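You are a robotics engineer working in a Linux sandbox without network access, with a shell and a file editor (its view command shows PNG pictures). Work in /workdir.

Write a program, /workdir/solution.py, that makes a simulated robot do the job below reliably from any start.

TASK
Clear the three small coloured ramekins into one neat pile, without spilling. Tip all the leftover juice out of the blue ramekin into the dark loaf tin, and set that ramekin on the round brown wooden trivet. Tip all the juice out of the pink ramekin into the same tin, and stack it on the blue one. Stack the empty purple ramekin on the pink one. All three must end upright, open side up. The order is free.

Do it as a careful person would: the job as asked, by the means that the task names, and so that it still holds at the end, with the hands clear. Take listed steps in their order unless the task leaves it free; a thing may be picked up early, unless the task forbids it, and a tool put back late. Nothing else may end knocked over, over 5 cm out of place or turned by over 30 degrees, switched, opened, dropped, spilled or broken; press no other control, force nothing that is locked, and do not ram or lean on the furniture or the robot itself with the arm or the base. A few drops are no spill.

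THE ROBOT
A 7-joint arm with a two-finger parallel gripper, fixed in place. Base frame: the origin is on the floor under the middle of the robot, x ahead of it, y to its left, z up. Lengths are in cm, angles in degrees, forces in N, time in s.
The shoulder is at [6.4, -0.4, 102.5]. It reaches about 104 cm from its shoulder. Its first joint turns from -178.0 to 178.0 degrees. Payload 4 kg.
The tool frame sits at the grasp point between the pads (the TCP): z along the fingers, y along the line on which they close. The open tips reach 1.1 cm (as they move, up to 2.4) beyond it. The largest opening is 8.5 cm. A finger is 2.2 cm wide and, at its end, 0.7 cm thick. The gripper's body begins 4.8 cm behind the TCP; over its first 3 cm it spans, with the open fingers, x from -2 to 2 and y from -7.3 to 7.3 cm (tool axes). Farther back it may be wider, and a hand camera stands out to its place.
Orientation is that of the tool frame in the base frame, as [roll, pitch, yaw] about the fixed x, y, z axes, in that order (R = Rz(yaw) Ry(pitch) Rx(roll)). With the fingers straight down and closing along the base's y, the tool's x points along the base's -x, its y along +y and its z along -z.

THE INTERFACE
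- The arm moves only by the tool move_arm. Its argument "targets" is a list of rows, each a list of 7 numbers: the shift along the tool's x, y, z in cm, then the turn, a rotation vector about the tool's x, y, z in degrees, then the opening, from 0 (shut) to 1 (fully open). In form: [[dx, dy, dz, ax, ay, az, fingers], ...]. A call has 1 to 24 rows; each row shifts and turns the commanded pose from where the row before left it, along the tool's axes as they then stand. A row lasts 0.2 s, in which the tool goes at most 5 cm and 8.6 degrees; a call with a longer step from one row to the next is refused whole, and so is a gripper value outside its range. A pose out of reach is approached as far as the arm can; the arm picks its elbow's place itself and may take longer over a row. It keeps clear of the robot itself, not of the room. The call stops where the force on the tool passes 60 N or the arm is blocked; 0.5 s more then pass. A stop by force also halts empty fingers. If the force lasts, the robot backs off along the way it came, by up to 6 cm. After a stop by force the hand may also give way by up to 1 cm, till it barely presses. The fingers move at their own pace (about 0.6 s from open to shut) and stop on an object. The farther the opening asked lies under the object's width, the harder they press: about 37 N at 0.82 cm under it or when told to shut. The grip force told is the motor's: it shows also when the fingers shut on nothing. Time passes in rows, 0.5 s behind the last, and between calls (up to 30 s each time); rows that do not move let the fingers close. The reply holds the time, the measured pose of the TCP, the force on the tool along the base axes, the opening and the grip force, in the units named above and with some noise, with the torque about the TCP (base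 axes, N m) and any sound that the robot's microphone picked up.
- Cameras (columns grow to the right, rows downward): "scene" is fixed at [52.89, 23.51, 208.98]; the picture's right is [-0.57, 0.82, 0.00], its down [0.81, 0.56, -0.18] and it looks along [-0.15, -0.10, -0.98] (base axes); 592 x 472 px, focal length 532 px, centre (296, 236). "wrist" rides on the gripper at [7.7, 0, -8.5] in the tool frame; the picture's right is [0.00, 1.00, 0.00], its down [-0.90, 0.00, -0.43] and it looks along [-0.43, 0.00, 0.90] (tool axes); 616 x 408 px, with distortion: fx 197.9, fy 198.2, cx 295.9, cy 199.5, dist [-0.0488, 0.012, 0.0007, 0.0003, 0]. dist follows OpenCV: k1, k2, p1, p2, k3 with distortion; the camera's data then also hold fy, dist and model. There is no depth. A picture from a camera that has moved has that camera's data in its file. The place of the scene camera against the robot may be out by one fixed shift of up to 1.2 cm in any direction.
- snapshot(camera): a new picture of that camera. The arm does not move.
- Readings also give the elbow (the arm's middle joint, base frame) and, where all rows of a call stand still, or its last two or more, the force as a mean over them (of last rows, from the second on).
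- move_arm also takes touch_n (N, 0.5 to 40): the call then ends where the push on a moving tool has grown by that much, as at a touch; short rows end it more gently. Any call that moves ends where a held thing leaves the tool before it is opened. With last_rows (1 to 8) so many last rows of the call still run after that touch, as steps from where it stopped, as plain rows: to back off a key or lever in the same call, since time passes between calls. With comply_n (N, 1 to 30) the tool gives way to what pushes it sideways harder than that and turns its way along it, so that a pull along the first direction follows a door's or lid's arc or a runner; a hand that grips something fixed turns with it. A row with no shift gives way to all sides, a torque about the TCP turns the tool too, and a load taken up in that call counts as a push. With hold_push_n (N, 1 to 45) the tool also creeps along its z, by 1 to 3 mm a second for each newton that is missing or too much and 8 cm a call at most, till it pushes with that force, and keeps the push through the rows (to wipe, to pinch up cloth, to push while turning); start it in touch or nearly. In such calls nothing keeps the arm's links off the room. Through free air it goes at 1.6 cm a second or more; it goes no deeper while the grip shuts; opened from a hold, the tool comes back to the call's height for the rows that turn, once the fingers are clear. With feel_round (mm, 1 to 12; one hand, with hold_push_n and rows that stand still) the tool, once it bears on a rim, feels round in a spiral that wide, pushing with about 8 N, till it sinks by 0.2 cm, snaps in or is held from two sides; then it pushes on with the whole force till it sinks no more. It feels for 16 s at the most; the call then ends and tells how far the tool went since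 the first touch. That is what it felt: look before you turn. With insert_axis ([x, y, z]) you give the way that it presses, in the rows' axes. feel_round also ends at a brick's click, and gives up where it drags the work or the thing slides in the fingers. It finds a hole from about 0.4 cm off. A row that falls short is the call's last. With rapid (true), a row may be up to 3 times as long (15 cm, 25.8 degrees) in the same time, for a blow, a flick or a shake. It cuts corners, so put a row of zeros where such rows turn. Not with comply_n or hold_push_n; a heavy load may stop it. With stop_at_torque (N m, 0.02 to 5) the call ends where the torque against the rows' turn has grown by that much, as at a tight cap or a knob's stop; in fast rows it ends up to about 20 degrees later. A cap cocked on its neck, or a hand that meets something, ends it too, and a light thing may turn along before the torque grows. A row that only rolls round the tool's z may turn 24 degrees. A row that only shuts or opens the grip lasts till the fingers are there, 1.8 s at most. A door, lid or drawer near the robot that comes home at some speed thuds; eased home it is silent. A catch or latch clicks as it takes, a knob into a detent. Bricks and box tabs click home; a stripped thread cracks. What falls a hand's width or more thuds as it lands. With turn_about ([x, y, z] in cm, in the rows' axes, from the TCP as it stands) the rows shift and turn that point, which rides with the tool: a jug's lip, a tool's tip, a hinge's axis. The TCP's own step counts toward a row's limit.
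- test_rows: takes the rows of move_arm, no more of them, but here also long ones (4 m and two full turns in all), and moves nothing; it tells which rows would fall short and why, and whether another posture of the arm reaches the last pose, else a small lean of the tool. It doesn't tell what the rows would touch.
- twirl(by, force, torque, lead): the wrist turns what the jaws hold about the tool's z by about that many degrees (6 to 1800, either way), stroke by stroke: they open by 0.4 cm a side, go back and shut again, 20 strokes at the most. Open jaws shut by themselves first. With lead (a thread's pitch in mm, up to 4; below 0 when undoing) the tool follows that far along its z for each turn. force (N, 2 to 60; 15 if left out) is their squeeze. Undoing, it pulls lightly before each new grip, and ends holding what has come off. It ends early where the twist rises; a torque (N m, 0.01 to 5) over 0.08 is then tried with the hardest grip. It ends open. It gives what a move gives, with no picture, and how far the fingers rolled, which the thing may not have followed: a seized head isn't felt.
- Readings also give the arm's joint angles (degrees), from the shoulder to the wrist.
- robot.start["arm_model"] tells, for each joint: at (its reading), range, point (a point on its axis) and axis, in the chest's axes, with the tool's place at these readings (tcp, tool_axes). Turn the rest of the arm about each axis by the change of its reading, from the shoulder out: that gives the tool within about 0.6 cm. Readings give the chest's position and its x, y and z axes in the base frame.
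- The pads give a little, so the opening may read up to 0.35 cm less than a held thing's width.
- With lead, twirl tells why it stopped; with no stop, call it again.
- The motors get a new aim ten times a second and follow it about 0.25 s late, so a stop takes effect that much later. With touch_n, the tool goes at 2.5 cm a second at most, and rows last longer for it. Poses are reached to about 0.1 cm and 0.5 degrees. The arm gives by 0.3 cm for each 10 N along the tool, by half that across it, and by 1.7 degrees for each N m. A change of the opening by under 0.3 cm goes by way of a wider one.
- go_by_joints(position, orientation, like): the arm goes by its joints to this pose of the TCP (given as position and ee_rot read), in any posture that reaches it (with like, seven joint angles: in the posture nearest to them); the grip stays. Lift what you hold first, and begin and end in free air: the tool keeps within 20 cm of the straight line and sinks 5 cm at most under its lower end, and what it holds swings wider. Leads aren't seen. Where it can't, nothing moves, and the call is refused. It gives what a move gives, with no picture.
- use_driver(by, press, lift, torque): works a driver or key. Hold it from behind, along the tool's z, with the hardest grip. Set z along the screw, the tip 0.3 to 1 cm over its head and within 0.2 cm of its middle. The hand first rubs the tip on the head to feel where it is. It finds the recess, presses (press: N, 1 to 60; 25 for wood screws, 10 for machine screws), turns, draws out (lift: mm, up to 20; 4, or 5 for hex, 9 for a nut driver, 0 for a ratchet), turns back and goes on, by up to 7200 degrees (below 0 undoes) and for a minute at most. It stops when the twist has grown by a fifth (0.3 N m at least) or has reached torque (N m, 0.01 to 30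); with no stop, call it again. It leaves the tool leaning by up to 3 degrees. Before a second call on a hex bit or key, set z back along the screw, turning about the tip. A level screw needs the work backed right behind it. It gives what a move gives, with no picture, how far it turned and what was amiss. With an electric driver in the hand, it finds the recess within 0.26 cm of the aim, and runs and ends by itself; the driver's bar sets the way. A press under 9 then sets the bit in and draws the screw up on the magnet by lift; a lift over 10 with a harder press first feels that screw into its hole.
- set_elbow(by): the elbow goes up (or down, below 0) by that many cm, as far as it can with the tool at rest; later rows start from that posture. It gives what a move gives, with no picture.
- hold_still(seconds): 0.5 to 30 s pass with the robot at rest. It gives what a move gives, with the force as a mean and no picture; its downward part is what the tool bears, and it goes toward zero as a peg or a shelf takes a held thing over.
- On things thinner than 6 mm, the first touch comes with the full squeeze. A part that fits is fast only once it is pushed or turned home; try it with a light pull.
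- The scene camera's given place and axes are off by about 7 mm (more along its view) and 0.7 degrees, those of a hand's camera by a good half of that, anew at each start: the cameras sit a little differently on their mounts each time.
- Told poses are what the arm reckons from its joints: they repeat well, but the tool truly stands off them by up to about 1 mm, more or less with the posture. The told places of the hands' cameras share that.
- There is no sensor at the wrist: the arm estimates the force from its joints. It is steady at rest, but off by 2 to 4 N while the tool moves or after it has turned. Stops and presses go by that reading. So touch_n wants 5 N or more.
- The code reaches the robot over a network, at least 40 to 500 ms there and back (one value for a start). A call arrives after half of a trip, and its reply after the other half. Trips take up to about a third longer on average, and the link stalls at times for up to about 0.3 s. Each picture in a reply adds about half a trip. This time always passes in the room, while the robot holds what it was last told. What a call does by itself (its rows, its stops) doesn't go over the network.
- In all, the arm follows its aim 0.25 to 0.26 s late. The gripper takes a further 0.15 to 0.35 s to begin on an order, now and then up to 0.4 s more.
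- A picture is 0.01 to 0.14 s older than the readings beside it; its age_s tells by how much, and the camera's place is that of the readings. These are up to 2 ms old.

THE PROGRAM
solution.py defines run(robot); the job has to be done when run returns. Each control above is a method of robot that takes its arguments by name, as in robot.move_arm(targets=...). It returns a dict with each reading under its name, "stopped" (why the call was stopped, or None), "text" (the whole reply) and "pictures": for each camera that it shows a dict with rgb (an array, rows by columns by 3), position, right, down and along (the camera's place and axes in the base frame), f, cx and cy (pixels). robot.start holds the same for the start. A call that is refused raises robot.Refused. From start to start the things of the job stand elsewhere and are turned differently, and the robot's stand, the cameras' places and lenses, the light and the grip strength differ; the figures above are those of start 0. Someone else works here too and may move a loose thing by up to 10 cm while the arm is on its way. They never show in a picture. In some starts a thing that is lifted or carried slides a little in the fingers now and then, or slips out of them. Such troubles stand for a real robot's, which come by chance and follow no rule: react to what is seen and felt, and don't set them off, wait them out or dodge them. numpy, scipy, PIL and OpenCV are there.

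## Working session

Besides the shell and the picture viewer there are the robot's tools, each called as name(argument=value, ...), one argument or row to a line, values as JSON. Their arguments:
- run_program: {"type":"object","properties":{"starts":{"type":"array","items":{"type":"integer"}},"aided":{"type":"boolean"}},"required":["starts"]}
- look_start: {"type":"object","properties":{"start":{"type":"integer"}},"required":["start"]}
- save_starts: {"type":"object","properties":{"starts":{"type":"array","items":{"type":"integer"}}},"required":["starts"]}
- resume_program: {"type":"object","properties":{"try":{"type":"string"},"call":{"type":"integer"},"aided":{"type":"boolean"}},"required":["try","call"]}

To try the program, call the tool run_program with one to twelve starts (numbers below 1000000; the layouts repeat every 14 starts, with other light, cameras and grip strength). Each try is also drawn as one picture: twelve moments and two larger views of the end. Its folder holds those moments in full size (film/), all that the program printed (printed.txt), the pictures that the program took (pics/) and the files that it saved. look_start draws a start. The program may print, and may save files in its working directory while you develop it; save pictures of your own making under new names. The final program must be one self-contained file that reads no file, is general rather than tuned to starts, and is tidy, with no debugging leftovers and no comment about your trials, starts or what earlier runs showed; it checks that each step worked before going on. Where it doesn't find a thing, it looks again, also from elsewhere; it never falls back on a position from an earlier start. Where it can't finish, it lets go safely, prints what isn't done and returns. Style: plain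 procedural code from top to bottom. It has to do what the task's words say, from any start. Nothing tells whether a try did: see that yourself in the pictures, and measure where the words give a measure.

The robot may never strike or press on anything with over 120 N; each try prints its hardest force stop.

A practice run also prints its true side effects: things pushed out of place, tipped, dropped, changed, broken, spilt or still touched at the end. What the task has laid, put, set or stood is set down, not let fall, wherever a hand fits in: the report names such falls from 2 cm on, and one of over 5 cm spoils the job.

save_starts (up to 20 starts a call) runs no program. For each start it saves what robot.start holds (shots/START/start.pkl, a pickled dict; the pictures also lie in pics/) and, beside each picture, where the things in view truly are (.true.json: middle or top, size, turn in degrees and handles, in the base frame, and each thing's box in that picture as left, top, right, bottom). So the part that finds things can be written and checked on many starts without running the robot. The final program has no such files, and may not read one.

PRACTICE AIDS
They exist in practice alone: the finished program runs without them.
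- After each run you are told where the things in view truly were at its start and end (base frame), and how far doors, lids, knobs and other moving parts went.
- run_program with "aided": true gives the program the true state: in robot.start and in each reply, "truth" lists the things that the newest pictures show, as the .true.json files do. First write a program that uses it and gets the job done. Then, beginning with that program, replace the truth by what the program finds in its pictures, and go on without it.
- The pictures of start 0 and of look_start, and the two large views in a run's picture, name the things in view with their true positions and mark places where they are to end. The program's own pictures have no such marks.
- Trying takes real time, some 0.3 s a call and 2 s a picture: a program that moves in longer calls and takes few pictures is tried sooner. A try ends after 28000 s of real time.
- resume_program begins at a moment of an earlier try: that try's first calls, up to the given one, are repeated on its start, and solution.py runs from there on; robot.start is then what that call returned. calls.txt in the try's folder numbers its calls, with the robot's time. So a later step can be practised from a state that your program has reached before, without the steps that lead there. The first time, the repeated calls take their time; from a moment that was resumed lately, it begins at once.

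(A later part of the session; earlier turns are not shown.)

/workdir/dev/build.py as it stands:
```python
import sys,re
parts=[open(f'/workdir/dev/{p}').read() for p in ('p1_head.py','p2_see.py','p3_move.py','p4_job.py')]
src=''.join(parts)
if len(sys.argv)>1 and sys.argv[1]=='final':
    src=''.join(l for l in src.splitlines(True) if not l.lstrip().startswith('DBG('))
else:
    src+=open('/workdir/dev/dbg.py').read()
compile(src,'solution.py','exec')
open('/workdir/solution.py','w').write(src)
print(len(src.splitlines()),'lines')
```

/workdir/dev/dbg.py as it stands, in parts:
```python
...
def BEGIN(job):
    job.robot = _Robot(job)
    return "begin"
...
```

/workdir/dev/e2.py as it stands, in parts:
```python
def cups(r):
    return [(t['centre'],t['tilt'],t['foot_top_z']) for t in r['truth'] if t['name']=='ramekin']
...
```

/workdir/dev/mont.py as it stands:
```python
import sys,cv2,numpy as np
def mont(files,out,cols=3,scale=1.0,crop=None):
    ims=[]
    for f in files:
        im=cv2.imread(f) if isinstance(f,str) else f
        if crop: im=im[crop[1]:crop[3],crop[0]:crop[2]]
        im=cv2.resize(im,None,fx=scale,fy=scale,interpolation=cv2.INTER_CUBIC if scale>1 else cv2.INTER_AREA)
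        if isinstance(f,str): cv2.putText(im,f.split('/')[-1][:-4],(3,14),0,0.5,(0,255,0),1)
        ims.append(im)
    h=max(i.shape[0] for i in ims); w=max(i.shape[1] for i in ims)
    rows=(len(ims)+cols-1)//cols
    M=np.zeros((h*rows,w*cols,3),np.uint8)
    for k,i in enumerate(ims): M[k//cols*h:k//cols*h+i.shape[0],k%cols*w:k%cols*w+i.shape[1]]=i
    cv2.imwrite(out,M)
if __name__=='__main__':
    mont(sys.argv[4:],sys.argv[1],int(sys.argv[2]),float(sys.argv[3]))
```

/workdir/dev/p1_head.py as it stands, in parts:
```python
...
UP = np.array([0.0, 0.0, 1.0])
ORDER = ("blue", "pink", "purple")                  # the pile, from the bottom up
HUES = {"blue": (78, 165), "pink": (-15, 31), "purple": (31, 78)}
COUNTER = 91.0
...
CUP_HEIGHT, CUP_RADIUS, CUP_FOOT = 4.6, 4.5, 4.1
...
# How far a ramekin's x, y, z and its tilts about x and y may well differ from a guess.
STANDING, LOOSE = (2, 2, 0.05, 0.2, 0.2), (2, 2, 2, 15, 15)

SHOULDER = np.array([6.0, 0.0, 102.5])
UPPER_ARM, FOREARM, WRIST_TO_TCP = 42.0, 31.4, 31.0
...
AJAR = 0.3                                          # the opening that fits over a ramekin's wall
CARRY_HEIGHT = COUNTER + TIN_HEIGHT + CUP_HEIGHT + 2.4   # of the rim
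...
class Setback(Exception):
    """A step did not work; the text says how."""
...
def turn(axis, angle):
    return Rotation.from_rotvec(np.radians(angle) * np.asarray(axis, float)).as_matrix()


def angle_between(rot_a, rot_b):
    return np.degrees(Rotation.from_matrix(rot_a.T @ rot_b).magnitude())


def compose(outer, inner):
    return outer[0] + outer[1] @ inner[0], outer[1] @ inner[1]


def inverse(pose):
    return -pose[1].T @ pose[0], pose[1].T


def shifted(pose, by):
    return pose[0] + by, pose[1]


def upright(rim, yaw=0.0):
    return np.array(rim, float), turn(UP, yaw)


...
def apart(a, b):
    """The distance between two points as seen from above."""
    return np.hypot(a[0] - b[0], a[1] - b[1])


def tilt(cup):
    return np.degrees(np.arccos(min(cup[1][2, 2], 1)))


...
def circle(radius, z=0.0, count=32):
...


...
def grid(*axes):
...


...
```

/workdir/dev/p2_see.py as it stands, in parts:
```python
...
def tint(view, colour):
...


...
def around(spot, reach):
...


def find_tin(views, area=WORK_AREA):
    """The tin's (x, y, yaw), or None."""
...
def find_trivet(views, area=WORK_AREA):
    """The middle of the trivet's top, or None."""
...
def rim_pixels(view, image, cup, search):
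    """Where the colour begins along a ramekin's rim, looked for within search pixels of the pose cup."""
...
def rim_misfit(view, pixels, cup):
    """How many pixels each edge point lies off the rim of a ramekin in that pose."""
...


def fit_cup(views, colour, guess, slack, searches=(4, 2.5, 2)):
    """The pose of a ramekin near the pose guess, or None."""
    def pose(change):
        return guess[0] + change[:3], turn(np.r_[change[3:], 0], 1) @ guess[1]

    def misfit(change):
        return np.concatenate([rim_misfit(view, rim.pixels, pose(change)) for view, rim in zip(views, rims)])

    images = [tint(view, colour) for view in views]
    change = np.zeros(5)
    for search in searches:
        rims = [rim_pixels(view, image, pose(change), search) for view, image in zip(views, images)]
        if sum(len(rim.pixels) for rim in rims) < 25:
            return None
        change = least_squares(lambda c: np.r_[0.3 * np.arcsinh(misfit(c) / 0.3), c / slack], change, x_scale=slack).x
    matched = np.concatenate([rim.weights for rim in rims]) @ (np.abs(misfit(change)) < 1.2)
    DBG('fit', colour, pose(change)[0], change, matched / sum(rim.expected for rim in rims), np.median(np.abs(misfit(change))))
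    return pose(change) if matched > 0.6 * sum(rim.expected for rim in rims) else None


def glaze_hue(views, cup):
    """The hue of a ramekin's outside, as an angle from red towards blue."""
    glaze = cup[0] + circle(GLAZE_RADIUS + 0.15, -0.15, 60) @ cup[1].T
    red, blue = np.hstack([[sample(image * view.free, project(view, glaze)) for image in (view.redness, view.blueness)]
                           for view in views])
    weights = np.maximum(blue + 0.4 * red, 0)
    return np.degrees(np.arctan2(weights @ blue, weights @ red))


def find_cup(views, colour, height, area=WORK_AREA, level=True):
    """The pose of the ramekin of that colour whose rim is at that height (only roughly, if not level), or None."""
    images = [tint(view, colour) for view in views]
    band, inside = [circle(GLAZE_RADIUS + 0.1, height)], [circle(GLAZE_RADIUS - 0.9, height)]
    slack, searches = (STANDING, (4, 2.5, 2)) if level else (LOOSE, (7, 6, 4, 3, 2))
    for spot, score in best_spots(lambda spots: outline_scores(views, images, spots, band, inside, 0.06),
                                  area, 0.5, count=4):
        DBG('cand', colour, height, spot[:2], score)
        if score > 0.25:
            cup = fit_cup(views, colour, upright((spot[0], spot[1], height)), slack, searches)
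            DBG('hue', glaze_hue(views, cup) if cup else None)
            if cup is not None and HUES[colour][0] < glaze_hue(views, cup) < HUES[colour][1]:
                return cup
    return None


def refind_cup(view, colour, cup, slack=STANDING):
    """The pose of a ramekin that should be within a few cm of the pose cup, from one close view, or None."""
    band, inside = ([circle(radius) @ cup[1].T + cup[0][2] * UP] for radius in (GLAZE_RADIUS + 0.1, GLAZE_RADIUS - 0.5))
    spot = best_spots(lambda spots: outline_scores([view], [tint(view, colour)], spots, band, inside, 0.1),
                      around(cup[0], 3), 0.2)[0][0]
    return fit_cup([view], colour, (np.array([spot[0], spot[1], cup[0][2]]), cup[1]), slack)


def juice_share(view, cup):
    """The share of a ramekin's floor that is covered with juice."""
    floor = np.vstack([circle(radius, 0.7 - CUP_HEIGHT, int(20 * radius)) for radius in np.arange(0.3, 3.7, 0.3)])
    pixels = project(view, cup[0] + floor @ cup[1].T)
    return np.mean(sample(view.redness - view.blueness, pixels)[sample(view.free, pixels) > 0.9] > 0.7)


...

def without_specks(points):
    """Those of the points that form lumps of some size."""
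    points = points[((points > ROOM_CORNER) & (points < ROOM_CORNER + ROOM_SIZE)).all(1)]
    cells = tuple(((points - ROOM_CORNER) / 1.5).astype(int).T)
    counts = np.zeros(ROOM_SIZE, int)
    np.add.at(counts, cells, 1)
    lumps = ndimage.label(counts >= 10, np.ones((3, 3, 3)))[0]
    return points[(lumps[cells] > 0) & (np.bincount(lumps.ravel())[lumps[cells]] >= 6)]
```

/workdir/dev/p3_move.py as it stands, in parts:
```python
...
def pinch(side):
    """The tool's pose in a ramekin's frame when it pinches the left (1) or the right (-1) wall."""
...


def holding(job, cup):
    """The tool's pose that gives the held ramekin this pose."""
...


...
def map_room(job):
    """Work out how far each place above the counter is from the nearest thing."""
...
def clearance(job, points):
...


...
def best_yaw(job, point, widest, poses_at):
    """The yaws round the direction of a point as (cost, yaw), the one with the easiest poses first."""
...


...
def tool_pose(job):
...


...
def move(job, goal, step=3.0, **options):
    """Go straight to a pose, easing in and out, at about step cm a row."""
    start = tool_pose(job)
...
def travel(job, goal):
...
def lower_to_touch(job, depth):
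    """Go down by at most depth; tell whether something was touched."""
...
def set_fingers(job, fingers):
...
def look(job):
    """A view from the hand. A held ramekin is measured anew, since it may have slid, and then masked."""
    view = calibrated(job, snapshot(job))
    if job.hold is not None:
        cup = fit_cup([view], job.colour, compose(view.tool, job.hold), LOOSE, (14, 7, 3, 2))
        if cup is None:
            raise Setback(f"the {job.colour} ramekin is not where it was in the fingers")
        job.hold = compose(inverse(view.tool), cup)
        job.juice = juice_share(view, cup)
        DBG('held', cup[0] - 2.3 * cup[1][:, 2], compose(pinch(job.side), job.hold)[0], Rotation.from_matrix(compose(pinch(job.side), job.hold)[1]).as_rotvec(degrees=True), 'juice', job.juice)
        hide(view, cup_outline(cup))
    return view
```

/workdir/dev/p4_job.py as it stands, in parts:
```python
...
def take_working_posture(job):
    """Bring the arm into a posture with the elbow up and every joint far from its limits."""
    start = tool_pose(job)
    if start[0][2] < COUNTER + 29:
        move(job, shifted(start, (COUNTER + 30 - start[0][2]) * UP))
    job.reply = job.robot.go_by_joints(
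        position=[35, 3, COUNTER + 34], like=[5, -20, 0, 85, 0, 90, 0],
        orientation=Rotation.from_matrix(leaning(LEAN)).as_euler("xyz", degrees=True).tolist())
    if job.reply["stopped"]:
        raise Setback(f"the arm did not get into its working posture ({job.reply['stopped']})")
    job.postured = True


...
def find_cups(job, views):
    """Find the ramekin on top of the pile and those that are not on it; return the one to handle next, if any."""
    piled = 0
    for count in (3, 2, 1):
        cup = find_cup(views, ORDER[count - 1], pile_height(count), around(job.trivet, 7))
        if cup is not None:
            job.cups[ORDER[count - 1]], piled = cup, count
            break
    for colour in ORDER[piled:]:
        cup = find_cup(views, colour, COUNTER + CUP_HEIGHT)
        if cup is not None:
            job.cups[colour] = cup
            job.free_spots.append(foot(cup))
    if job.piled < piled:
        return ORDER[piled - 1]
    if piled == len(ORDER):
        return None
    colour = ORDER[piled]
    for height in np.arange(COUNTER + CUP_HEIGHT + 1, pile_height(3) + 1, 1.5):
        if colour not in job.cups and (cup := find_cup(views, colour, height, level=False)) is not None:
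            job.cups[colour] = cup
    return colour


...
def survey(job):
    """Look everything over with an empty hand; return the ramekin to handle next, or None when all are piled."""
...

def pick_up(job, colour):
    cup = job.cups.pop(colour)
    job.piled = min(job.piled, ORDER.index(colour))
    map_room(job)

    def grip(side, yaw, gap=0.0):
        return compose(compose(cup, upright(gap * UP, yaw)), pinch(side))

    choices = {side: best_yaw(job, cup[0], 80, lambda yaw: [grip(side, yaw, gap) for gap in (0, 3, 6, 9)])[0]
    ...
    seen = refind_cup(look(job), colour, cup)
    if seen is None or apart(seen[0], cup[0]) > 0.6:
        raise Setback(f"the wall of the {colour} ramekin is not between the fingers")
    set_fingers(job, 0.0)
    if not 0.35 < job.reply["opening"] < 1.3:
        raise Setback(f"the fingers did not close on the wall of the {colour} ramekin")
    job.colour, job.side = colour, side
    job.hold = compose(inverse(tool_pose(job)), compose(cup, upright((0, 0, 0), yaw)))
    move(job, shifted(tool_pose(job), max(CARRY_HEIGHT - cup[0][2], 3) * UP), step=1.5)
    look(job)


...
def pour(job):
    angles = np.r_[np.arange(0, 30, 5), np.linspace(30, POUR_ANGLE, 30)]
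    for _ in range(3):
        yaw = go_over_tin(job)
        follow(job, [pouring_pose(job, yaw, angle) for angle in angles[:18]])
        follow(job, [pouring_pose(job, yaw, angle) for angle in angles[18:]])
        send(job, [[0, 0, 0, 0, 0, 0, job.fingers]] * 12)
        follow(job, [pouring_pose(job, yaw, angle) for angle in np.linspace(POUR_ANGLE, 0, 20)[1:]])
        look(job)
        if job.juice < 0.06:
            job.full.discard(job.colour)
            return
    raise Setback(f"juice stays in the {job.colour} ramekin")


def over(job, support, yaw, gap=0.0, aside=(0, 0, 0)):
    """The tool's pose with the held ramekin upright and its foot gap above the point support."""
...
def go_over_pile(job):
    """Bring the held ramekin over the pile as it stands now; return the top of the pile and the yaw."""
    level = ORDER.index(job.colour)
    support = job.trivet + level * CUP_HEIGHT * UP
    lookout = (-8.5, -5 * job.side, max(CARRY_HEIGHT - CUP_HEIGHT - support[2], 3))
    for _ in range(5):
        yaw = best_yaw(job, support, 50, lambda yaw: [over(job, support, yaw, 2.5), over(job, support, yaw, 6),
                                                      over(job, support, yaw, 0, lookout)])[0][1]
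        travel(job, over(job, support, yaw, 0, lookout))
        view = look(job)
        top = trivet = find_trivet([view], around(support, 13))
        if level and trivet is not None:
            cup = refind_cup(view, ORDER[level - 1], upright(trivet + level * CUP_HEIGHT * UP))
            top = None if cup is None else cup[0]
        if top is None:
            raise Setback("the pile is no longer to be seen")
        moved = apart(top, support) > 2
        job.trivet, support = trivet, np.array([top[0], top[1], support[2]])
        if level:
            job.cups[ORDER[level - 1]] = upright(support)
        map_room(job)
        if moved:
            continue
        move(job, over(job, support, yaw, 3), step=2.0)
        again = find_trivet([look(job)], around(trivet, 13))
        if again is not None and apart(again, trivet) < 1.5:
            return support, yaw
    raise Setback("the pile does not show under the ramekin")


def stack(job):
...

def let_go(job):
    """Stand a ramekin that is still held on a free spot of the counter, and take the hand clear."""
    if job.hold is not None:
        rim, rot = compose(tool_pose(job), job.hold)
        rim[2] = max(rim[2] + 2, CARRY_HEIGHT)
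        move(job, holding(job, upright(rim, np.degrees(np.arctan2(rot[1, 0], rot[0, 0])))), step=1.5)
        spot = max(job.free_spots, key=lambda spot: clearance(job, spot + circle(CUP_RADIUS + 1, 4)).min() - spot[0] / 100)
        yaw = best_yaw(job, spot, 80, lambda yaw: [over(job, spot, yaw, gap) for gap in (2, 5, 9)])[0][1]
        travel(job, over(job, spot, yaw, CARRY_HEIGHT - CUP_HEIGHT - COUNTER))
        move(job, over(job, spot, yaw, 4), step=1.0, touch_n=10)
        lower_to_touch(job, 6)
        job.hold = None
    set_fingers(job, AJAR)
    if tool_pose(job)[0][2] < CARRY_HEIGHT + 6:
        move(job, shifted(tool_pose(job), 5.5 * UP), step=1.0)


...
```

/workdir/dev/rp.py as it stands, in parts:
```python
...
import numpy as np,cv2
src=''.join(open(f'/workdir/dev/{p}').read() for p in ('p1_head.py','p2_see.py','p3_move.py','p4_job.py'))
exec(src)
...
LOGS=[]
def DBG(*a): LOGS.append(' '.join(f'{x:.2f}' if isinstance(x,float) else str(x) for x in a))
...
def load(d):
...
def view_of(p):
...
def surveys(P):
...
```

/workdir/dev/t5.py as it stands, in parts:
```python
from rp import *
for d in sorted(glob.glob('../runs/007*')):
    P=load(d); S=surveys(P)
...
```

View /workdir/pics/z.png

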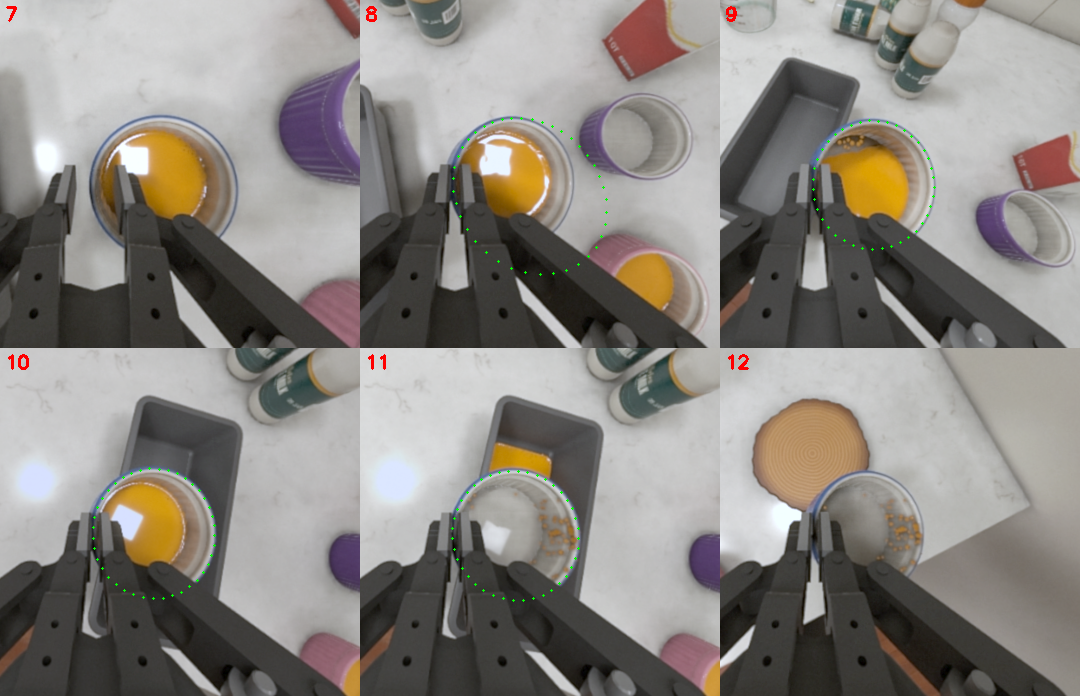

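```bash
cd /workdir/dev && cp p2_see.py /tmp/p2_old.py && python3 - <<'E'
s=open('p2_see.py').read()
old=s[s.index('def fit_cup('):s.index('def glaze_hue(')]
new='''def fit_cup(views, colour, guess, slack, searches=(4, 2.5, 2)):
    """The pose of a ramekin near the pose guess, and the share of its rim that bears it out."""
    def pose(change):
        return guess[0] + change[:3], turn(np.r_[change[3:5], 0], 1) @ guess[1]

    def misfit(change):
        return np.concatenate([rim_misfit(view, rim.pixels, pose(change)) for view, rim in zip(views, rims)]) - change[5]

    images = [tint(view, colour) for view in views]
    slack, change = (*slack, EDGE_SLACK), np.zeros(6)
    for search in searches:
        rims = [rim_pixels(view, image, pose(change), search) for view, image in zip(views, images)]
        if sum(len(rim.pixels) for rim in rims) < 25:
            return guess, 0.0
        change = least_squares(lambda c: np.r_[0.3 * np.arcsinh(misfit(c) / 0.3), c / slack], change, x_scale=slack).x
    matched = np.concatenate([rim.weights for rim in rims]) @ (np.abs(misfit(change)) < 1.2)
    DBG('fit', colour, pose(change)[0], change, matched / sum(rim.expected for rim in rims), np.median(np.abs(misfit(change))))
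    return pose(change), matched / sum(rim.expected for rim in rims)


'''
s=s.replace(old,new)
s=s.replace('''            cup = fit_cup(views, colour, upright((spot[0], spot[1], height)), slack, searches)
            DBG('hue', glaze_hue(views, cup) if cup else None)
            if cup is not None and HUES[colour][0] < glaze_hue(views, cup) < HUES[colour][1]:''','''            cup, share = fit_cup(views, colour, upright((spot[0], spot[1], height)), slack, searches)
            DBG('hue', glaze_hue(views, cup))
            if share > 0.6 and HUES[colour][0] < glaze_hue(views, cup) < HUES[colour][1]:''')
s=s.replace('''    return fit_cup([view], colour, (np.array([spot[0], spot[1], cup[0][2]]), cup[1]), slack)
''','''    cup, share = fit_cup([view], colour, (np.array([spot[0], spot[1], cup[0][2]]), cup[1]), slack)
    return cup if share > 0.6 else None
''')
open('p2_see.py','w').write(s)
s=open('p1_head.py').read()
s=s.replace('''STANDING, LOOSE = (2, 2, 0.05, 0.2, 0.2), (2, 2, 2, 15, 15)
''','''STANDING, LOOSE = (2, 2, 0.05, 0.2, 0.2), (2, 2, 2, 15, 15)
EDGE_SLACK = 0.3                                    # pixels by which blur may widen a whole rim
''')
open('p1_head.py','w').write(s)
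E
cat > t8.py <<'E'
from rp import *
import rp,multiprocessing as mp
def one(d):
    P=load(d); S=surveys(P); out=[]
    V=[view_of(P[i]) for i in S[0]]
    # truth: close-up fit is not at hand for unaided runs; use shots' layout twin via truth when there
    T=[np.array(t['centre'])+[0,0,2.3] for t in (P[0]['truth'] or []) if t['name']=='ramekin']
    for col in ORDER:
        row=[]
        for es in (0.001,0.3):
            rp.EDGE_SLACK=es
            LOGS.clear(); c=find_cup(V,col,COUNTER+CUP_HEIGHT)
            f=[l for l in LOGS if l.startswith('fit')][-1].replace('[',' ').replace(']',' ').split()
            err=min([apart(t,c[0]) for t in T]) if T and c else np.nan
            LOGS.clear(); l=find_cup(V,col,COUNTER+CUP_HEIGHT+1,level=False)
            row.append(f'sh{f[-2]} b{float(f[-3]):+.1f} e{err:.2f} t{tilt(l) if l else -1:4.1f}')
        out.append(col[:2]+' '+' > '.join(row))
    return d[-7:]+' '+' | '.join(out)
with mp.Pool(4) as p:
    for r in p.imap(one,sorted(glob.glob('../runs/007*')+glob.glob('../runs/008*'))): print(r)
E
nproc; time python3 t8.py
```

```text
2
start28 bl sh0.84 b+0.0 e0.11 t 5.8 > sh0.90 b+1.1 e0.38 t 3.0 | pi sh0.67 b-0.0 e0.30 t 9.4 > sh0.67 b-0.4 e0.33 t 1.0 | pu sh1.00 b-0.0 e0.38 t 2.1 > sh1.00 b-0.1 e0.37 t 1.7
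start29 bl sh0.87 b+0.0 e0.23 t 4.3 > sh0.99 b+1.1 e0.16 t 0.8 | pi sh0.98 b-0.0 e0.12 t 8.3 > sh0.99 b-0.5 e0.10 t 2.4 | pu sh1.00 b-0.0 e0.16 t 4.1 > sh1.00 b-0.4 e0.15 t 2.2
start30 bl sh0.86 b+0.0 e0.51 t 6.5 > sh0.92 b+1.0 e0.27 t 0.6 | pi sh0.99 b-0.0 e0.35 t 2.2 > sh1.00 b-0.3 e0.32 t 1.3 | pu sh1.00 b-0.0 e0.28 t 0.6 > sh1.00 b-0.2 e0.29 t 0.4
start31 bl sh0.84 b+0.0 e0.16 t 5.2 > sh0.95 b+1.0 e0.23 t 1.8 | pi sh0.97 b-0.0 e0.20 t 3.0 > sh0.97 b-0.2 e0.21 t 0.5 | pu sh0.99 b-0.0 e0.22 t 0.2 > sh0.99 b-0.1 e0.22 t 0.4
start32 bl sh0.86 b+0.0 e0.31 t 9.6 > sh0.91 b+0.8 e0.16 t 2.5 | pi sh1.00 b-0.0 e0.11 t 3.5 > sh1.00 b-0.2 e0.11 t 3.5 | pu sh1.00 b-0.0 e0.11 t 3.5 > sh1.00 b-0.3 e0.14 t 1.2
start34 bl sh0.85 b+0.0 e0.46 t 4.8 > sh0.95 b+0.9 e0.44 t 2.0 | pi sh0.99 b-0.0 e0.34 t 0.5 > sh1.00 b-0.2 e0.33 t 1.2 | pu sh0.99 b-0.0 e0.49 t 2.3 > sh0.99 b-0.1 e0.49 t 2.3
start37 bl sh0.79 b+0.0 e0.36 t 5.8 > sh0.82 b+0.8 e0.16 t 3.4 | pi sh0.98 b-0.0 e0.10 t 4.1 > sh0.98 b-0.3 e0.09 t 1.0 | pu sh1.00 b-0.0 e0.19 t 1.0 > sh1.00 b-0.3 e0.20 t 0.7
start39 bl sh0.87 b+0.0 e0.03 t12.0 > sh0.93 b+0.8 e0.20 t 6.8 | pi sh1.00 b-0.0 e0.12 t 1.1 > sh1.00 b-0.1 e0.12 t 1.1 | pu sh0.98 b-0.0 e0.20 t 0.4 > sh0.98 b-0.1 e0.21 t 2.0
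start41 bl sh0.91 b+0.0 e0.25 t13.5 > sh0.85 b+0.9 e0.06 t 8.2 | pi sh1.00 b-0.0 e0.14 t 2.9 > sh1.00 b-0.2 e0.15 t 1.5 | pu sh1.00 b-0.0 e0.15 t 1.6 > sh1.00 b-0.1 e0.16 t 1.3
start45 bl sh0.82 b+0.0 enan t 5.5 > sh0.85 b+1.1 enan t 1.6 | pi sh0.91 b-0.0 enan t 6.7 > sh0.94 b-0.5 enan t 1.8 | pu sh0.98 b-0.0 enan t 0.4 > sh0.98 b-0.3 enan t 0.6
start47 bl sh0.81 b+0.0 enan t 7.4 > sh0.98 b+1.0 enan t 2.9 | pi sh0.99 b-0.0 enan t 2.6 > sh1.00 b-0.2 enan t 0.2 | pu sh1.00 b-0.0 enan t 4.5 > sh1.00 b-0.2 enan t 3.3
start48 bl sh0.84 b+0.0 enan t 4.9 > sh0.97 b+1.0 enan t 1.3 | pi sh1.00 b-0.0 enan t 2.7 > sh1.00 b-0.2 enan t 1.5 | pu sh0.98 b-0.0 enan t 1.6 > sh0.99 b-0.0 enan t 1.6
start49 bl sh0.87 b+0.0 enan t 5.1 > sh0.92 b+0.9 enan t 2.2 | pi sh0.96 b-0.0 enan t 5.1 > sh0.99 b-0.3 enan t 4.3 | pu sh0.96 b+0.0 enan t 1.4 > sh0.96 b+0.0 enan t 1.4
start50 bl sh0.61 b+0.0 enan t10.6 > sh1.00 b+1.0 enan t 2.1 | pi sh0.97 b-0.0 enan t 3.9 > sh0.96 b-0.3 enan t 0.5 | pu sh0.98 b-0.0 enan t 1.9 > sh1.00 b-0.2 enan t 1.1
start51 bl sh0.88 b+0.0 enan t10.6 > sh0.88 b+0.9 enan t 5.5 | pi sh0.98 b-0.0 enan t 4.4 > sh0.98 b-0.3 enan t 2.8 | pu sh0.99 b-0.0 enan t 0.8 > sh0.99 b-0.1 enan t 0.8
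start52 bl sh0.83 b+0.0 enan t 6.3 > sh0.98 b+1.0 enan t 1.8 | pi sh0.91 b-0.0 enan t11.1 > sh0.94 b-0.2 enan t 9.7 | pu sh0.94 b-0.0 enan t 2.3 > sh0.98 b-0.3 enan t 2.3
start53 bl sh0.86 b+0.0 enan t 9.4 > sh0.92 b+1.1 enan t 3.7 | pi sh1.00 b-0.0 enan t 2.1 > sh1.00 b-0.4 enan t 1.4 | pu sh0.97 b-0.0 enan t 3.1 > sh0.97 b-0.3 enan t 1.1
start54 bl sh0.81 b+0.0 enan t 5.1 > sh1.00 b+1.0 enan t 1.5 | pi sh1.00 b-0.0 enan t 1.8 > sh1.00 b-0.3 enan t 0.6 | pu sh1.00 b-0.0 enan t 1.7 > sh1.00 b-0.1 enan t 1.3
start55 bl sh0.89 b+0.0 enan t13.7 > sh0.92 b+0.9 enan t 6.5 | pi sh0.99 b-0.0 enan t 4.1 > sh1.00 b-0.5 enan t 0.2 | pu sh1.00 b-0.0 enan t 3.6 > sh1.00 b-0.3 enan t 2.3
start56 bl sh0.87 b+0.0 enan t 5.9 > sh0.87 b+0.9 enan t 3.1 | pi sh0.95 b-0.0 enan t 2.8 > sh0.95 b-0.2 enan t 2.9 | pu sh1.00 b-0.0 enan t 1.9 > sh1.00 b-0.1 enan t 1.6
start62 bl sh0.85 b+0.0 enan t 4.7 > sh0.96 b+1.0 enan t 1.5 | pi sh1.00 b-0.0 enan t 0.7 > sh1.00 b-0.2 enan t 1.0 | pu sh0.99 b-0.0 enan t 2.0 > sh0.99 b-0.1 enan t 2.2
real	4m31.127s
user	8m21.105s
sys	0m30.009s
```

```bash
cd /workdir/dev && python3 - <<'E'
s=open('p2_see.py').read()
s=s.replace('''def juice_share(''','''def find_held_cup(view, colour, cup):
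    """The pose of the ramekin in the fingers, which may have sunk or swung since it had the pose cup, or None."""
    fits = []
    for sunk, swung in grid([0, 0.8, 1.6, 2.4], [0, 16, -16]):
        guess = compose(cup, (-sunk * UP, turn((0, 1, 0), swung)))
        fits.append(fit_cup([view], colour, guess, LOOSE, (14, 7, 3, 2)))
        if fits[-1][1] > 0.93:
            break
    cup, share = max(fits, key=lambda fit: fit[1])
    return cup if share > 0.75 else None


def juice_share(''')
s=s.replace('\n\n\n\n\ndef without_specks','\n\n\ndef without_specks')
open('p2_see.py','w').write(s)
s=open('p3_move.py').read()
s=s.replace('''cup = fit_cup([view], job.colour, compose(view.tool, job.hold), LOOSE, (14, 7, 3, 2))''','''cup = find_held_cup(view, job.colour, compose(view.tool, job.hold))''')
open('p3_move.py','w').write(s)
E
cat > t9.py <<'E'
from rp import *
import rp,multiprocessing as mp
def one(d):
    rng=np.random.default_rng(0)
    P=load(d); out=[]; bad=[]; n=[]; errs=[]; bias=[]
    for i,p in enumerate(P):
        if p['hold'] is None: continue
        v=view_of(p); g=compose(v.tool,p['hold'])
        LOGS.clear(); c=find_held_cup(v,p['colour'],g); n.append(len(LOGS))
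        f=max([l.replace('[',' ').replace(']',' ').split() for l in LOGS],key=lambda f:float(f[-2]))
        out.append(float(f[-2])); bias.append(float(f[-3]))
        if c is None: continue
        if p['truth']:
            T=[np.array(t['centre']) for t in p['truth'] if t['name']=='ramekin']
            errs.append(min(np.linalg.norm(t-(c[0]-2.3*c[1][:,2])) for t in T))
        if i%2==0:
            up=rng.uniform(0,2.2); a=rng.uniform(-20,20); b=rng.uniform(-8,8)
            g2=compose(c,(np.array([rng.uniform(-.5,.5),0,up]),turn((0,1,0),a)@turn((1,0,0),b)))
            c2=find_held_cup(v,p['colour'],g2)
            if c2 is None or np.linalg.norm(c2[0]-c[0])>0.3 or np.degrees(np.arccos(min(1,c2[1][:,2]@c[1][:,2])))>3: bad.append((i,round(up,1),round(a),None if c2 is None else round(float(np.degrees(np.arccos(min(1,c2[1][:,2]@c[1][:,2]))))) ))
    return f"{d[-7:]} shares {np.sort(out)[:4]} n {max(n)} bias {np.abs(bias).max():.2f} err {np.max(errs) if errs else np.nan:.2f} bad {bad}"
with mp.Pool(2) as p:
    for r in p.imap(one,sorted(glob.glob('../runs/007*')+glob.glob('../runs/008*'))): print(r)
E
export OMP_NUM_THREADS=1 OPENBLAS_NUM_THREADS=1; time python3 t9.py
```

```text
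start28 shares [1. 1. 1. 1.] n 1 bias 0.00 err 0.27 bad []
start29 shares [0.92 0.94 0.97 0.97] n 12 bias 0.00 err 0.29 bad []
start30 shares [0.92 0.95 0.97 0.97] n 12 bias 0.00 err 0.20 bad [(24, 1.9, 2, 13)]
start31 shares [0.91 0.93 0.94 0.94] n 12 bias 0.00 err 0.32 bad []
start32 shares [0.94 0.94 0.95 0.95] n 1 bias 0.00 err 0.29 bad []
start34 shares [1. 1. 1. 1.] n 1 bias 0.00 err 0.20 bad [(22, 1.9, -19, 13)]
start37 shares [0.96 0.97 0.97 0.97] n 1 bias 0.00 err 0.39 bad []
start39 shares [0.97 0.97 0.97 1.  ] n 1 bias 0.00 err 0.22 bad [(8, 1.4, -9, 11)]
start41 shares [0.97 1.   1.   1.  ] n 1 bias 0.00 err 0.22 bad [(24, 1.9, 2, 17)]
start45 shares [0.89 0.9  0.9  0.97] n 12 bias 0.00 err nan bad []
start47 shares [0.97 0.99 0.99 0.99] n 1 bias 0.00 err nan bad [(16, 1.4, -9, 15)]
start48 shares [0.97 1.   1.   1.  ] n 1 bias 0.00 err nan bad []
start49 shares [0.94 0.97 0.97 0.99] n 1 bias 0.00 err nan bad []
start50 shares [0.97 0.97 0.97 0.99] n 2 bias 0.01 err nan bad []
start51 shares [0.97 0.97 0.97 1.  ] n 1 bias 0.00 err nan bad []
start52 shares [0.94 0.97 1.   1.  ] n 1 bias 0.00 err nan bad []
start53 shares [0.95 0.96 0.96 0.97] n 1 bias 0.00 err nan bad []
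start54 shares [1. 1. 1. 1.] n 1 bias 0.00 err nan bad []
start55 shares [0.97 0.97 0.97 0.97] n 1 bias 0.00 err nan bad []
start56 shares [1. 1. 1. 1.] n 1 bias 0.00 err nan bad []
start62 shares [0.99 1.   1.   1.  ] n 1 bias 0.00 err nan bad []
real	0m57.092s
user	1m46.222s
sys	0m1.150s
```

```bash
cd /workdir/dev && python3 - <<'E'
s=open('p2_see.py').read()
old=s[s.index('    fits = []\n'):s.index('    return cup if share > 0.75')]
new='''    guesses = [compose(cup, (-sunk * UP, turn((0, 1, 0), swung))) for sunk, swung in grid([0, 0.8, 1.6], [0, 16, -16])]
    cup, share = max((fit_cup([view], colour, guess, LOOSE, (14, 7, 3, 2)) for guess in guesses), key=lambda fit: fit[1])
'''
s=s.replace(old,new)
open('p2_see.py','w').write(s)
E
export OMP_NUM_THREADS=1 OPENBLAS_NUM_THREADS=1; time python3 t9.py
```

```text
start28 shares [1. 1. 1. 1.] n 9 bias 0.00 err 0.27 bad [(10, 1.8, 17, 43)]
start29 shares [0.92 0.97 0.97 0.97] n 9 bias 0.00 err 0.30 bad []
start30 shares [0.92 0.95 0.97 0.97] n 9 bias 0.00 err 0.20 bad []
start31 shares [0.91 0.93 0.95 0.96] n 9 bias 0.01 err 0.34 bad []
start32 shares [0.94 0.95 0.95 0.95] n 9 bias 0.00 err 0.32 bad []
start34 shares [1. 1. 1. 1.] n 9 bias 0.00 err 0.20 bad []
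start37 shares [0.97 0.97 0.99 0.99] n 9 bias 0.00 err 0.39 bad []
start39 shares [0.97 1.   1.   1.  ] n 9 bias 0.00 err 0.21 bad []
start41 shares [0.97 1.   1.   1.  ] n 9 bias 0.00 err 0.22 bad []
start45 shares [0.89 0.9  0.9  0.97] n 9 bias 0.01 err nan bad []
start47 shares [0.97 0.99 0.99 0.99] n 9 bias 0.00 err nan bad []
start48 shares [0.97 1.   1.   1.  ] n 9 bias 0.00 err nan bad []
start49 shares [0.94 0.97 0.99 1.  ] n 9 bias 0.00 err nan bad []
start50 shares [0.97 0.97 0.97 0.99] n 9 bias 0.01 err nan bad []
start51 shares [0.97 0.97 1.   1.  ] n 9 bias 0.01 err nan bad []
start52 shares [0.97 1.   1.   1.  ] n 9 bias 0.00 err nan bad []
start53 shares [0.95 0.96 0.96 0.97] n 9 bias 0.00 err nan bad []
start54 shares [1. 1. 1. 1.] n 9 bias 0.00 err nan bad []
start55 shares [0.97 0.97 0.97 0.97] n 9 bias 0.00 err nan bad []
start56 shares [1. 1. 1. 1.] n 9 bias 0.00 err nan bad []
start62 shares [1. 1. 1. 1.] n 9 bias 0.00 err nan bad []
real	5m22.160s
user	10m18.654s
sys	0m1.011s
```

```bash
cd /workdir/dev && python3 - <<'E'
s=open('p2_see.py').read()
old=s[s.index('    guesses = [compose(cup'):s.index('    return cup if share > 0.75')]
new='''    fits = [fit_cup([view], colour, compose(cup, (-sunk * UP, turn((0, 1, 0), swung))), LOOSE, (14, 7, 3, 2))
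            for sunk, swung in grid([0, 0.8, 1.6], [0, 16, -16])]
    # A ring seen from one place has a mirror pose; only the true one has its wall flat between the pads.
    cup, share = max(fits, key=lambda fit: fit[1] - (abs(fit[0][1][:, 2] @ view.tool[1][:, 1]) > 0.35))
'''
s=s.replace(old,new)
open('p2_see.py','w').write(s)

s=open('p4_job.py').read()
s=s.replace('''        move(job, shifted(start, (COUNTER + 30 - start[0][2]) * UP))
    job.reply''','''        move(job, shifted(start, (COUNTER + 30 - start[0][2]) * UP))
    job.postured = True
    job.reply''')
s=s.replace('''({job.reply['stopped']})")
    job.postured = True
''','''({job.reply['stopped']})")
''')
s=s.replace('''    if job.piled < piled:
        return ORDER[piled - 1]
''','''    if piled > job.piled or (piled and apart(job.cups[ORDER[piled - 1]][0], job.trivet) > 3):
        return ORDER[piled - 1]
''')
s=s.replace('''def pick_up(job, colour):''','''def check_hold(job):
    """Measure the held ramekin; one that has slid far in the fingers must be put down and gripped anew."""
    look(job)
    place, rot = inverse(job.hold)
    meant_place, meant_rot = pinch(job.side)
    if place[2] > meant_place[2] + 0.9 or angle_between(rot, meant_rot) > 20:
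        raise Setback(f"the {job.colour} ramekin has slid in the fingers")


def pick_up(job, colour):''')
s=s.replace('''UP), step=1.5)
    look(job)
''','''UP), step=1.5)
    check_hold(job)
''')
open('p4_job.py','w').write(s)
E
grep -n "look(job)" p4_job.py
```

```text
102:    look(job)
123:    seen = refind_cup(look(job), colour, cup)
129:    seen = refind_cup(look(job), colour, cup)
153:        tin = find_tin([look(job)], around(job.tin, 13))
168:        again = find_tin([look(job)], around(tin, 13))
182:        look(job)
199:        look(job)
222:        view = look(job)
237:        again = find_trivet([look(job)], around(trivet, 13))
246:    cup = refind_cup(look(job), job.colour, upright(support + CUP_HEIGHT * UP))
```

```bash
cd /workdir/dev && python3 - <<'E'
s=open('p4_job.py').read()
s=s.replace('''    """Measure the held ramekin; one that has slid far in the fingers must be put down and gripped anew."""
    look(job)
''','''    """A ramekin that has slid far in the fingers must be put down and gripped anew."""
''')
s=s.replace('''UP), step=1.5)
    check_hold(job)
''','''UP), step=1.5)
    look(job)
    check_hold(job)
''')
s=s.replace('''        tin = find_tin([look(job)], around(job.tin, 13))
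''','''        tin = find_tin([look(job)], around(job.tin, 13))
        check_hold(job)
''')
s=s.replace('''        again = find_tin([look(job)], around(tin, 13))
''','''        again = find_tin([look(job)], around(tin, 13))
        check_hold(job)
''')
s=s.replace('''            job.full.discard(job.colour)
''','''            job.full.discard(job.colour)
            check_hold(job)
''')
old=s[s.index('        top = trivet = find_trivet'):s.index('        moved = apart(top')]
new='''        top = trivet = find_trivet([view], around(support, 13))
        if trivet is None:
            raise Setback("the trivet is no longer to be seen")
        if level:
            below = refind_cup(view, ORDER[level - 1], upright(trivet + level * CUP_HEIGHT * UP))
            if below is None or apart(below[0], trivet) > 2:
                job.piled = level - 1
                raise Setback(f"the {ORDER[level - 1]} ramekin is no longer in the middle of the trivet")
            top = below[0]
'''
s=s.replace(old,new)
old=s[s.index('def let_go(job):'):]
new='''def put_aside(job):
    """Lower the held ramekin onto the nearest clear place where a ramekin has stood."""
    rim, rot = compose(tool_pose(job), job.hold)
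    rim[2] = max(rim[2], CARRY_HEIGHT)
    move(job, holding(job, upright(rim, np.degrees(np.arctan2(rot[1, 0], rot[0, 0])))), step=1.5)
    spot = min(job.free_spots, key=lambda spot: (clearance(job, spot + circle(CUP_RADIUS, 4)).min() < 2, apart(spot, rim)))
    job.free_spots = [other for other in job.free_spots if apart(other, spot) > 3] or job.free_spots
    yaw = best_yaw(job, spot, 80, lambda yaw: [over(job, spot, yaw, gap) for gap in (2, 5, 9)])[0][1]
    DBG('aside', spot, yaw)
    travel(job, over(job, spot, yaw, CARRY_HEIGHT - CUP_HEIGHT - COUNTER))
    move(job, over(job, spot, yaw, 3), step=0.5, touch_n=10)
    lower_to_touch(job, 5)
    job.hold = None


def clear_hand(job):
    """Let go of a ramekin that is still held, and take the hand up."""
    if job.hold is not None:
        put_aside(job)
    if job.fingers == 0:
        set_fingers(job, AJAR)
    if tool_pose(job)[0][2] < CARRY_HEIGHT:
        move(job, shifted(tool_pose(job), 5.5 * UP), step=1.0)


def run(robot):
    job = SimpleNamespace(robot=robot, reply=robot.start, fingers=1.0, postured=False, camera_shift=None, misses=0,
                          tin=None, trivet=None, cups={}, free_spots=[], clutter=None, room=None,
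                          colour=None, side=1, hold=None, juice=0.0, full={"blue", "pink"}, piled=0)
    DBG(BEGIN(job))
    for _ in range(20):
        try:
            clear_hand(job)
            if not job.postured:
                take_working_posture(job)
            colour = survey(job)
            if colour is None:
                print("Done: the juice is in the tin and the three ramekins are piled on the trivet.")
                return
            pick_up(job, colour)
            if colour in job.full:
                pour(job)
            stack(job)
        except (Setback, robot.Refused) as setback:
            print(f"Setback: {setback}.")
            DBG('SETBACK', str(setback))
    try:
        clear_hand(job)
    except (Setback, robot.Refused) as setback:
        print(f"Setback: {setback}.")
    print(f"Not done. Still to empty: {', '.join(sorted(job.full)) or 'none'}; "
          f"still to pile: {', '.join(ORDER[job.piled:]) or 'none'}.")
'''
s=s.replace(old,new)
open('p4_job.py','w').write(s)
E
```

```text
(no output)
```

```bash
cd /workdir/dev && python3 - <<'E'
s=open('p4_job.py').read()
s=s.replace("rim[2] = max(rim[2], CARRY_HEIGHT)","rim[2] = max(rim[2] + 2, CARRY_HEIGHT)")
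s=s.replace("if tool_pose(job)[0][2] < CARRY_HEIGHT:","if tool_pose(job)[0][2] < CARRY_HEIGHT + 6:")
open('p4_job.py','w').write(s)
s=open('build.py').read()
s=s.replace("compile(","""if len(sys.argv)>1 and sys.argv[1].startswith('fake'):
    src+=open(f'/workdir/dev/{sys.argv[1]}.py').read()
compile(""")
open('build.py','w').write(s)
E
cat > fake1.py <<'E'

_pick, _check, _N = pick_up, check_hold, [0]
def pick_up(job, colour):
    _pick(job, colour)
    s = (1, -1)[_N[0] % 2]
    d = np.array([-6.0 * s, 7.5 * s, 0])
    job.tin = job.tin + (5 * s, -8 * s, 15)
    job.trivet = job.trivet + d
    for k, c in list(job.cups.items()):
        if c[0][2] > 97: job.cups[k] = shifted(c, d)
    map_room(job)
def check_hold(job):
    _N[0] += 1
    if _N[0] in (1, 4): raise Setback("fake slide")
    _check(job)
E
python3 build.py fake1
```

```text
938 lines
```

run_program(
  starts=[63,64],
  aided=true,
)

```text
start 63: the program ran to its end; ended at 463 s after 217 calls; force stops 0; side effects: none; picture: runs/009_start63/film.png
truly, at the start (base frame, cm): ramekin middle [70.4, -4.9, 93.3], turned 166.0 degrees; loaf tin middle [44.9, 21.7, 94.5], turned 161.0 degrees; wood slice trivet top [53.0, -37.0, 92.8], turned -90.0 degrees; ramekin middle [43.5, -14.6, 93.3], turned 9.0 degrees; ramekin middle [38.2, -33.9, 93.3], turned -105.0 degrees; wood slice trivet middle [53.0, -37.0, 91.9], turned -90.0 degrees
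truly, at the end (base frame, cm): ramekin middle [52.9, -37.1, 95.1], turned 97.0 degrees; loaf tin middle [44.9, 21.7, 94.5], turned 161.0 degrees; wood slice trivet top [53.0, -37.0, 92.8], turned -90.0 degrees; ramekin middle [53.0, -37.3, 99.7], turned -5.0 degrees; ramekin middle [53.3, -37.4, 104.3], turned -96.0 degrees; lid middle [70.3, -18.5, 114.1], turned -152.0 degrees; orange bottle cap middle [74.3, 7.3, 108.5], turned 178.0 degrees; orange bottle cap middle [79.0, 13.4, 108.5], turned -128.0 degrees; cream carton middle [70.3, -18.5, 102.6], turned -152.0 degrees; small milk bottle middle [74.3, 7.3, 100.0], turned 178.0 degrees; small milk bottle middle [79.0, 13.4, 100.0], turned -128.0 degrees; orange bottle cap middle [85.8, 12.2, 94.1], turned -165.0 degrees
truly, parts that move: blender speed dial turns from 0 (shut) to 170 (open) degrees: 0 at the start, 0 to 0 on the way, 0 at the end
Setback: fake slide.
Setback: the wall of the blue ramekin is not between the fingers.
Setback: fake slide.
Done: the juice is in the tin and the three ramekins are piled on the trivet.

start 64: the program ran to its end; ended at 487 s after 195 calls; force stops 0; side effects: none; picture: runs/009_start64/film.png
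truly, at the start (base frame, cm): ramekin middle [54.1, 9.4, 93.3], turned -23.0 degrees; loaf tin middle [50.1, 27.1, 94.5], turned -167.0 degrees; wood slice trivet top [53.0, -27.0, 92.8], turned -90.0 degrees; ramekin middle [42.9, -5.5, 93.3], turned -165.0 degrees; ramekin middle [58.5, -5.2, 93.3], turned 82.0 degrees; wood slice trivet middle [53.0, -27.0, 91.9], turned -90.0 degrees; lid middle [70.3, -8.5, 114.1], turned -152.0 degrees
truly, at the end (base frame, cm): ramekin middle [52.6, -27.2, 95.1], turned -106.0 degrees; loaf tin middle [50.1, 27.1, 94.5], turned -167.0 degrees; ramekin middle [52.4, -27.2, 99.7], turned 176.0 degrees; ramekin middle [52.3, -27.2, 104.3], turned 61.0 degrees; lid middle [70.3, -8.5, 114.1], turned -152.0 degrees; cream carton middle [70.3, -8.5, 102.6], turned -152.0 degrees; orange bottle cap middle [74.3, 17.3, 108.5], turned 178.0 degrees; orange bottle cap middle [79.0, 23.3, 108.5], turned -128.0 degrees; small milk bottle middle [74.3, 17.3, 100.0], turned 178.0 degrees; blender speed dial middle [89.1, -22.4, 101.2], turned to 0.0 degrees (shut 0.0, open 170.0); small milk bottle middle [79.0, 23.3, 100.0], turned -128.0 degrees; wood slice trivet middle [53.0, -27.0, 91.9], turned -90.0 degrees
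truly, parts that move: blender speed dial turns from 0 (shut) to 170 (open) degrees: 0 at the start, 0 to 0 on the way, 0 at the end
Setback: fake slide.
Setback: fake slide.
Done: the juice is in the tin and the three ramekins are piled on the trivet.
```

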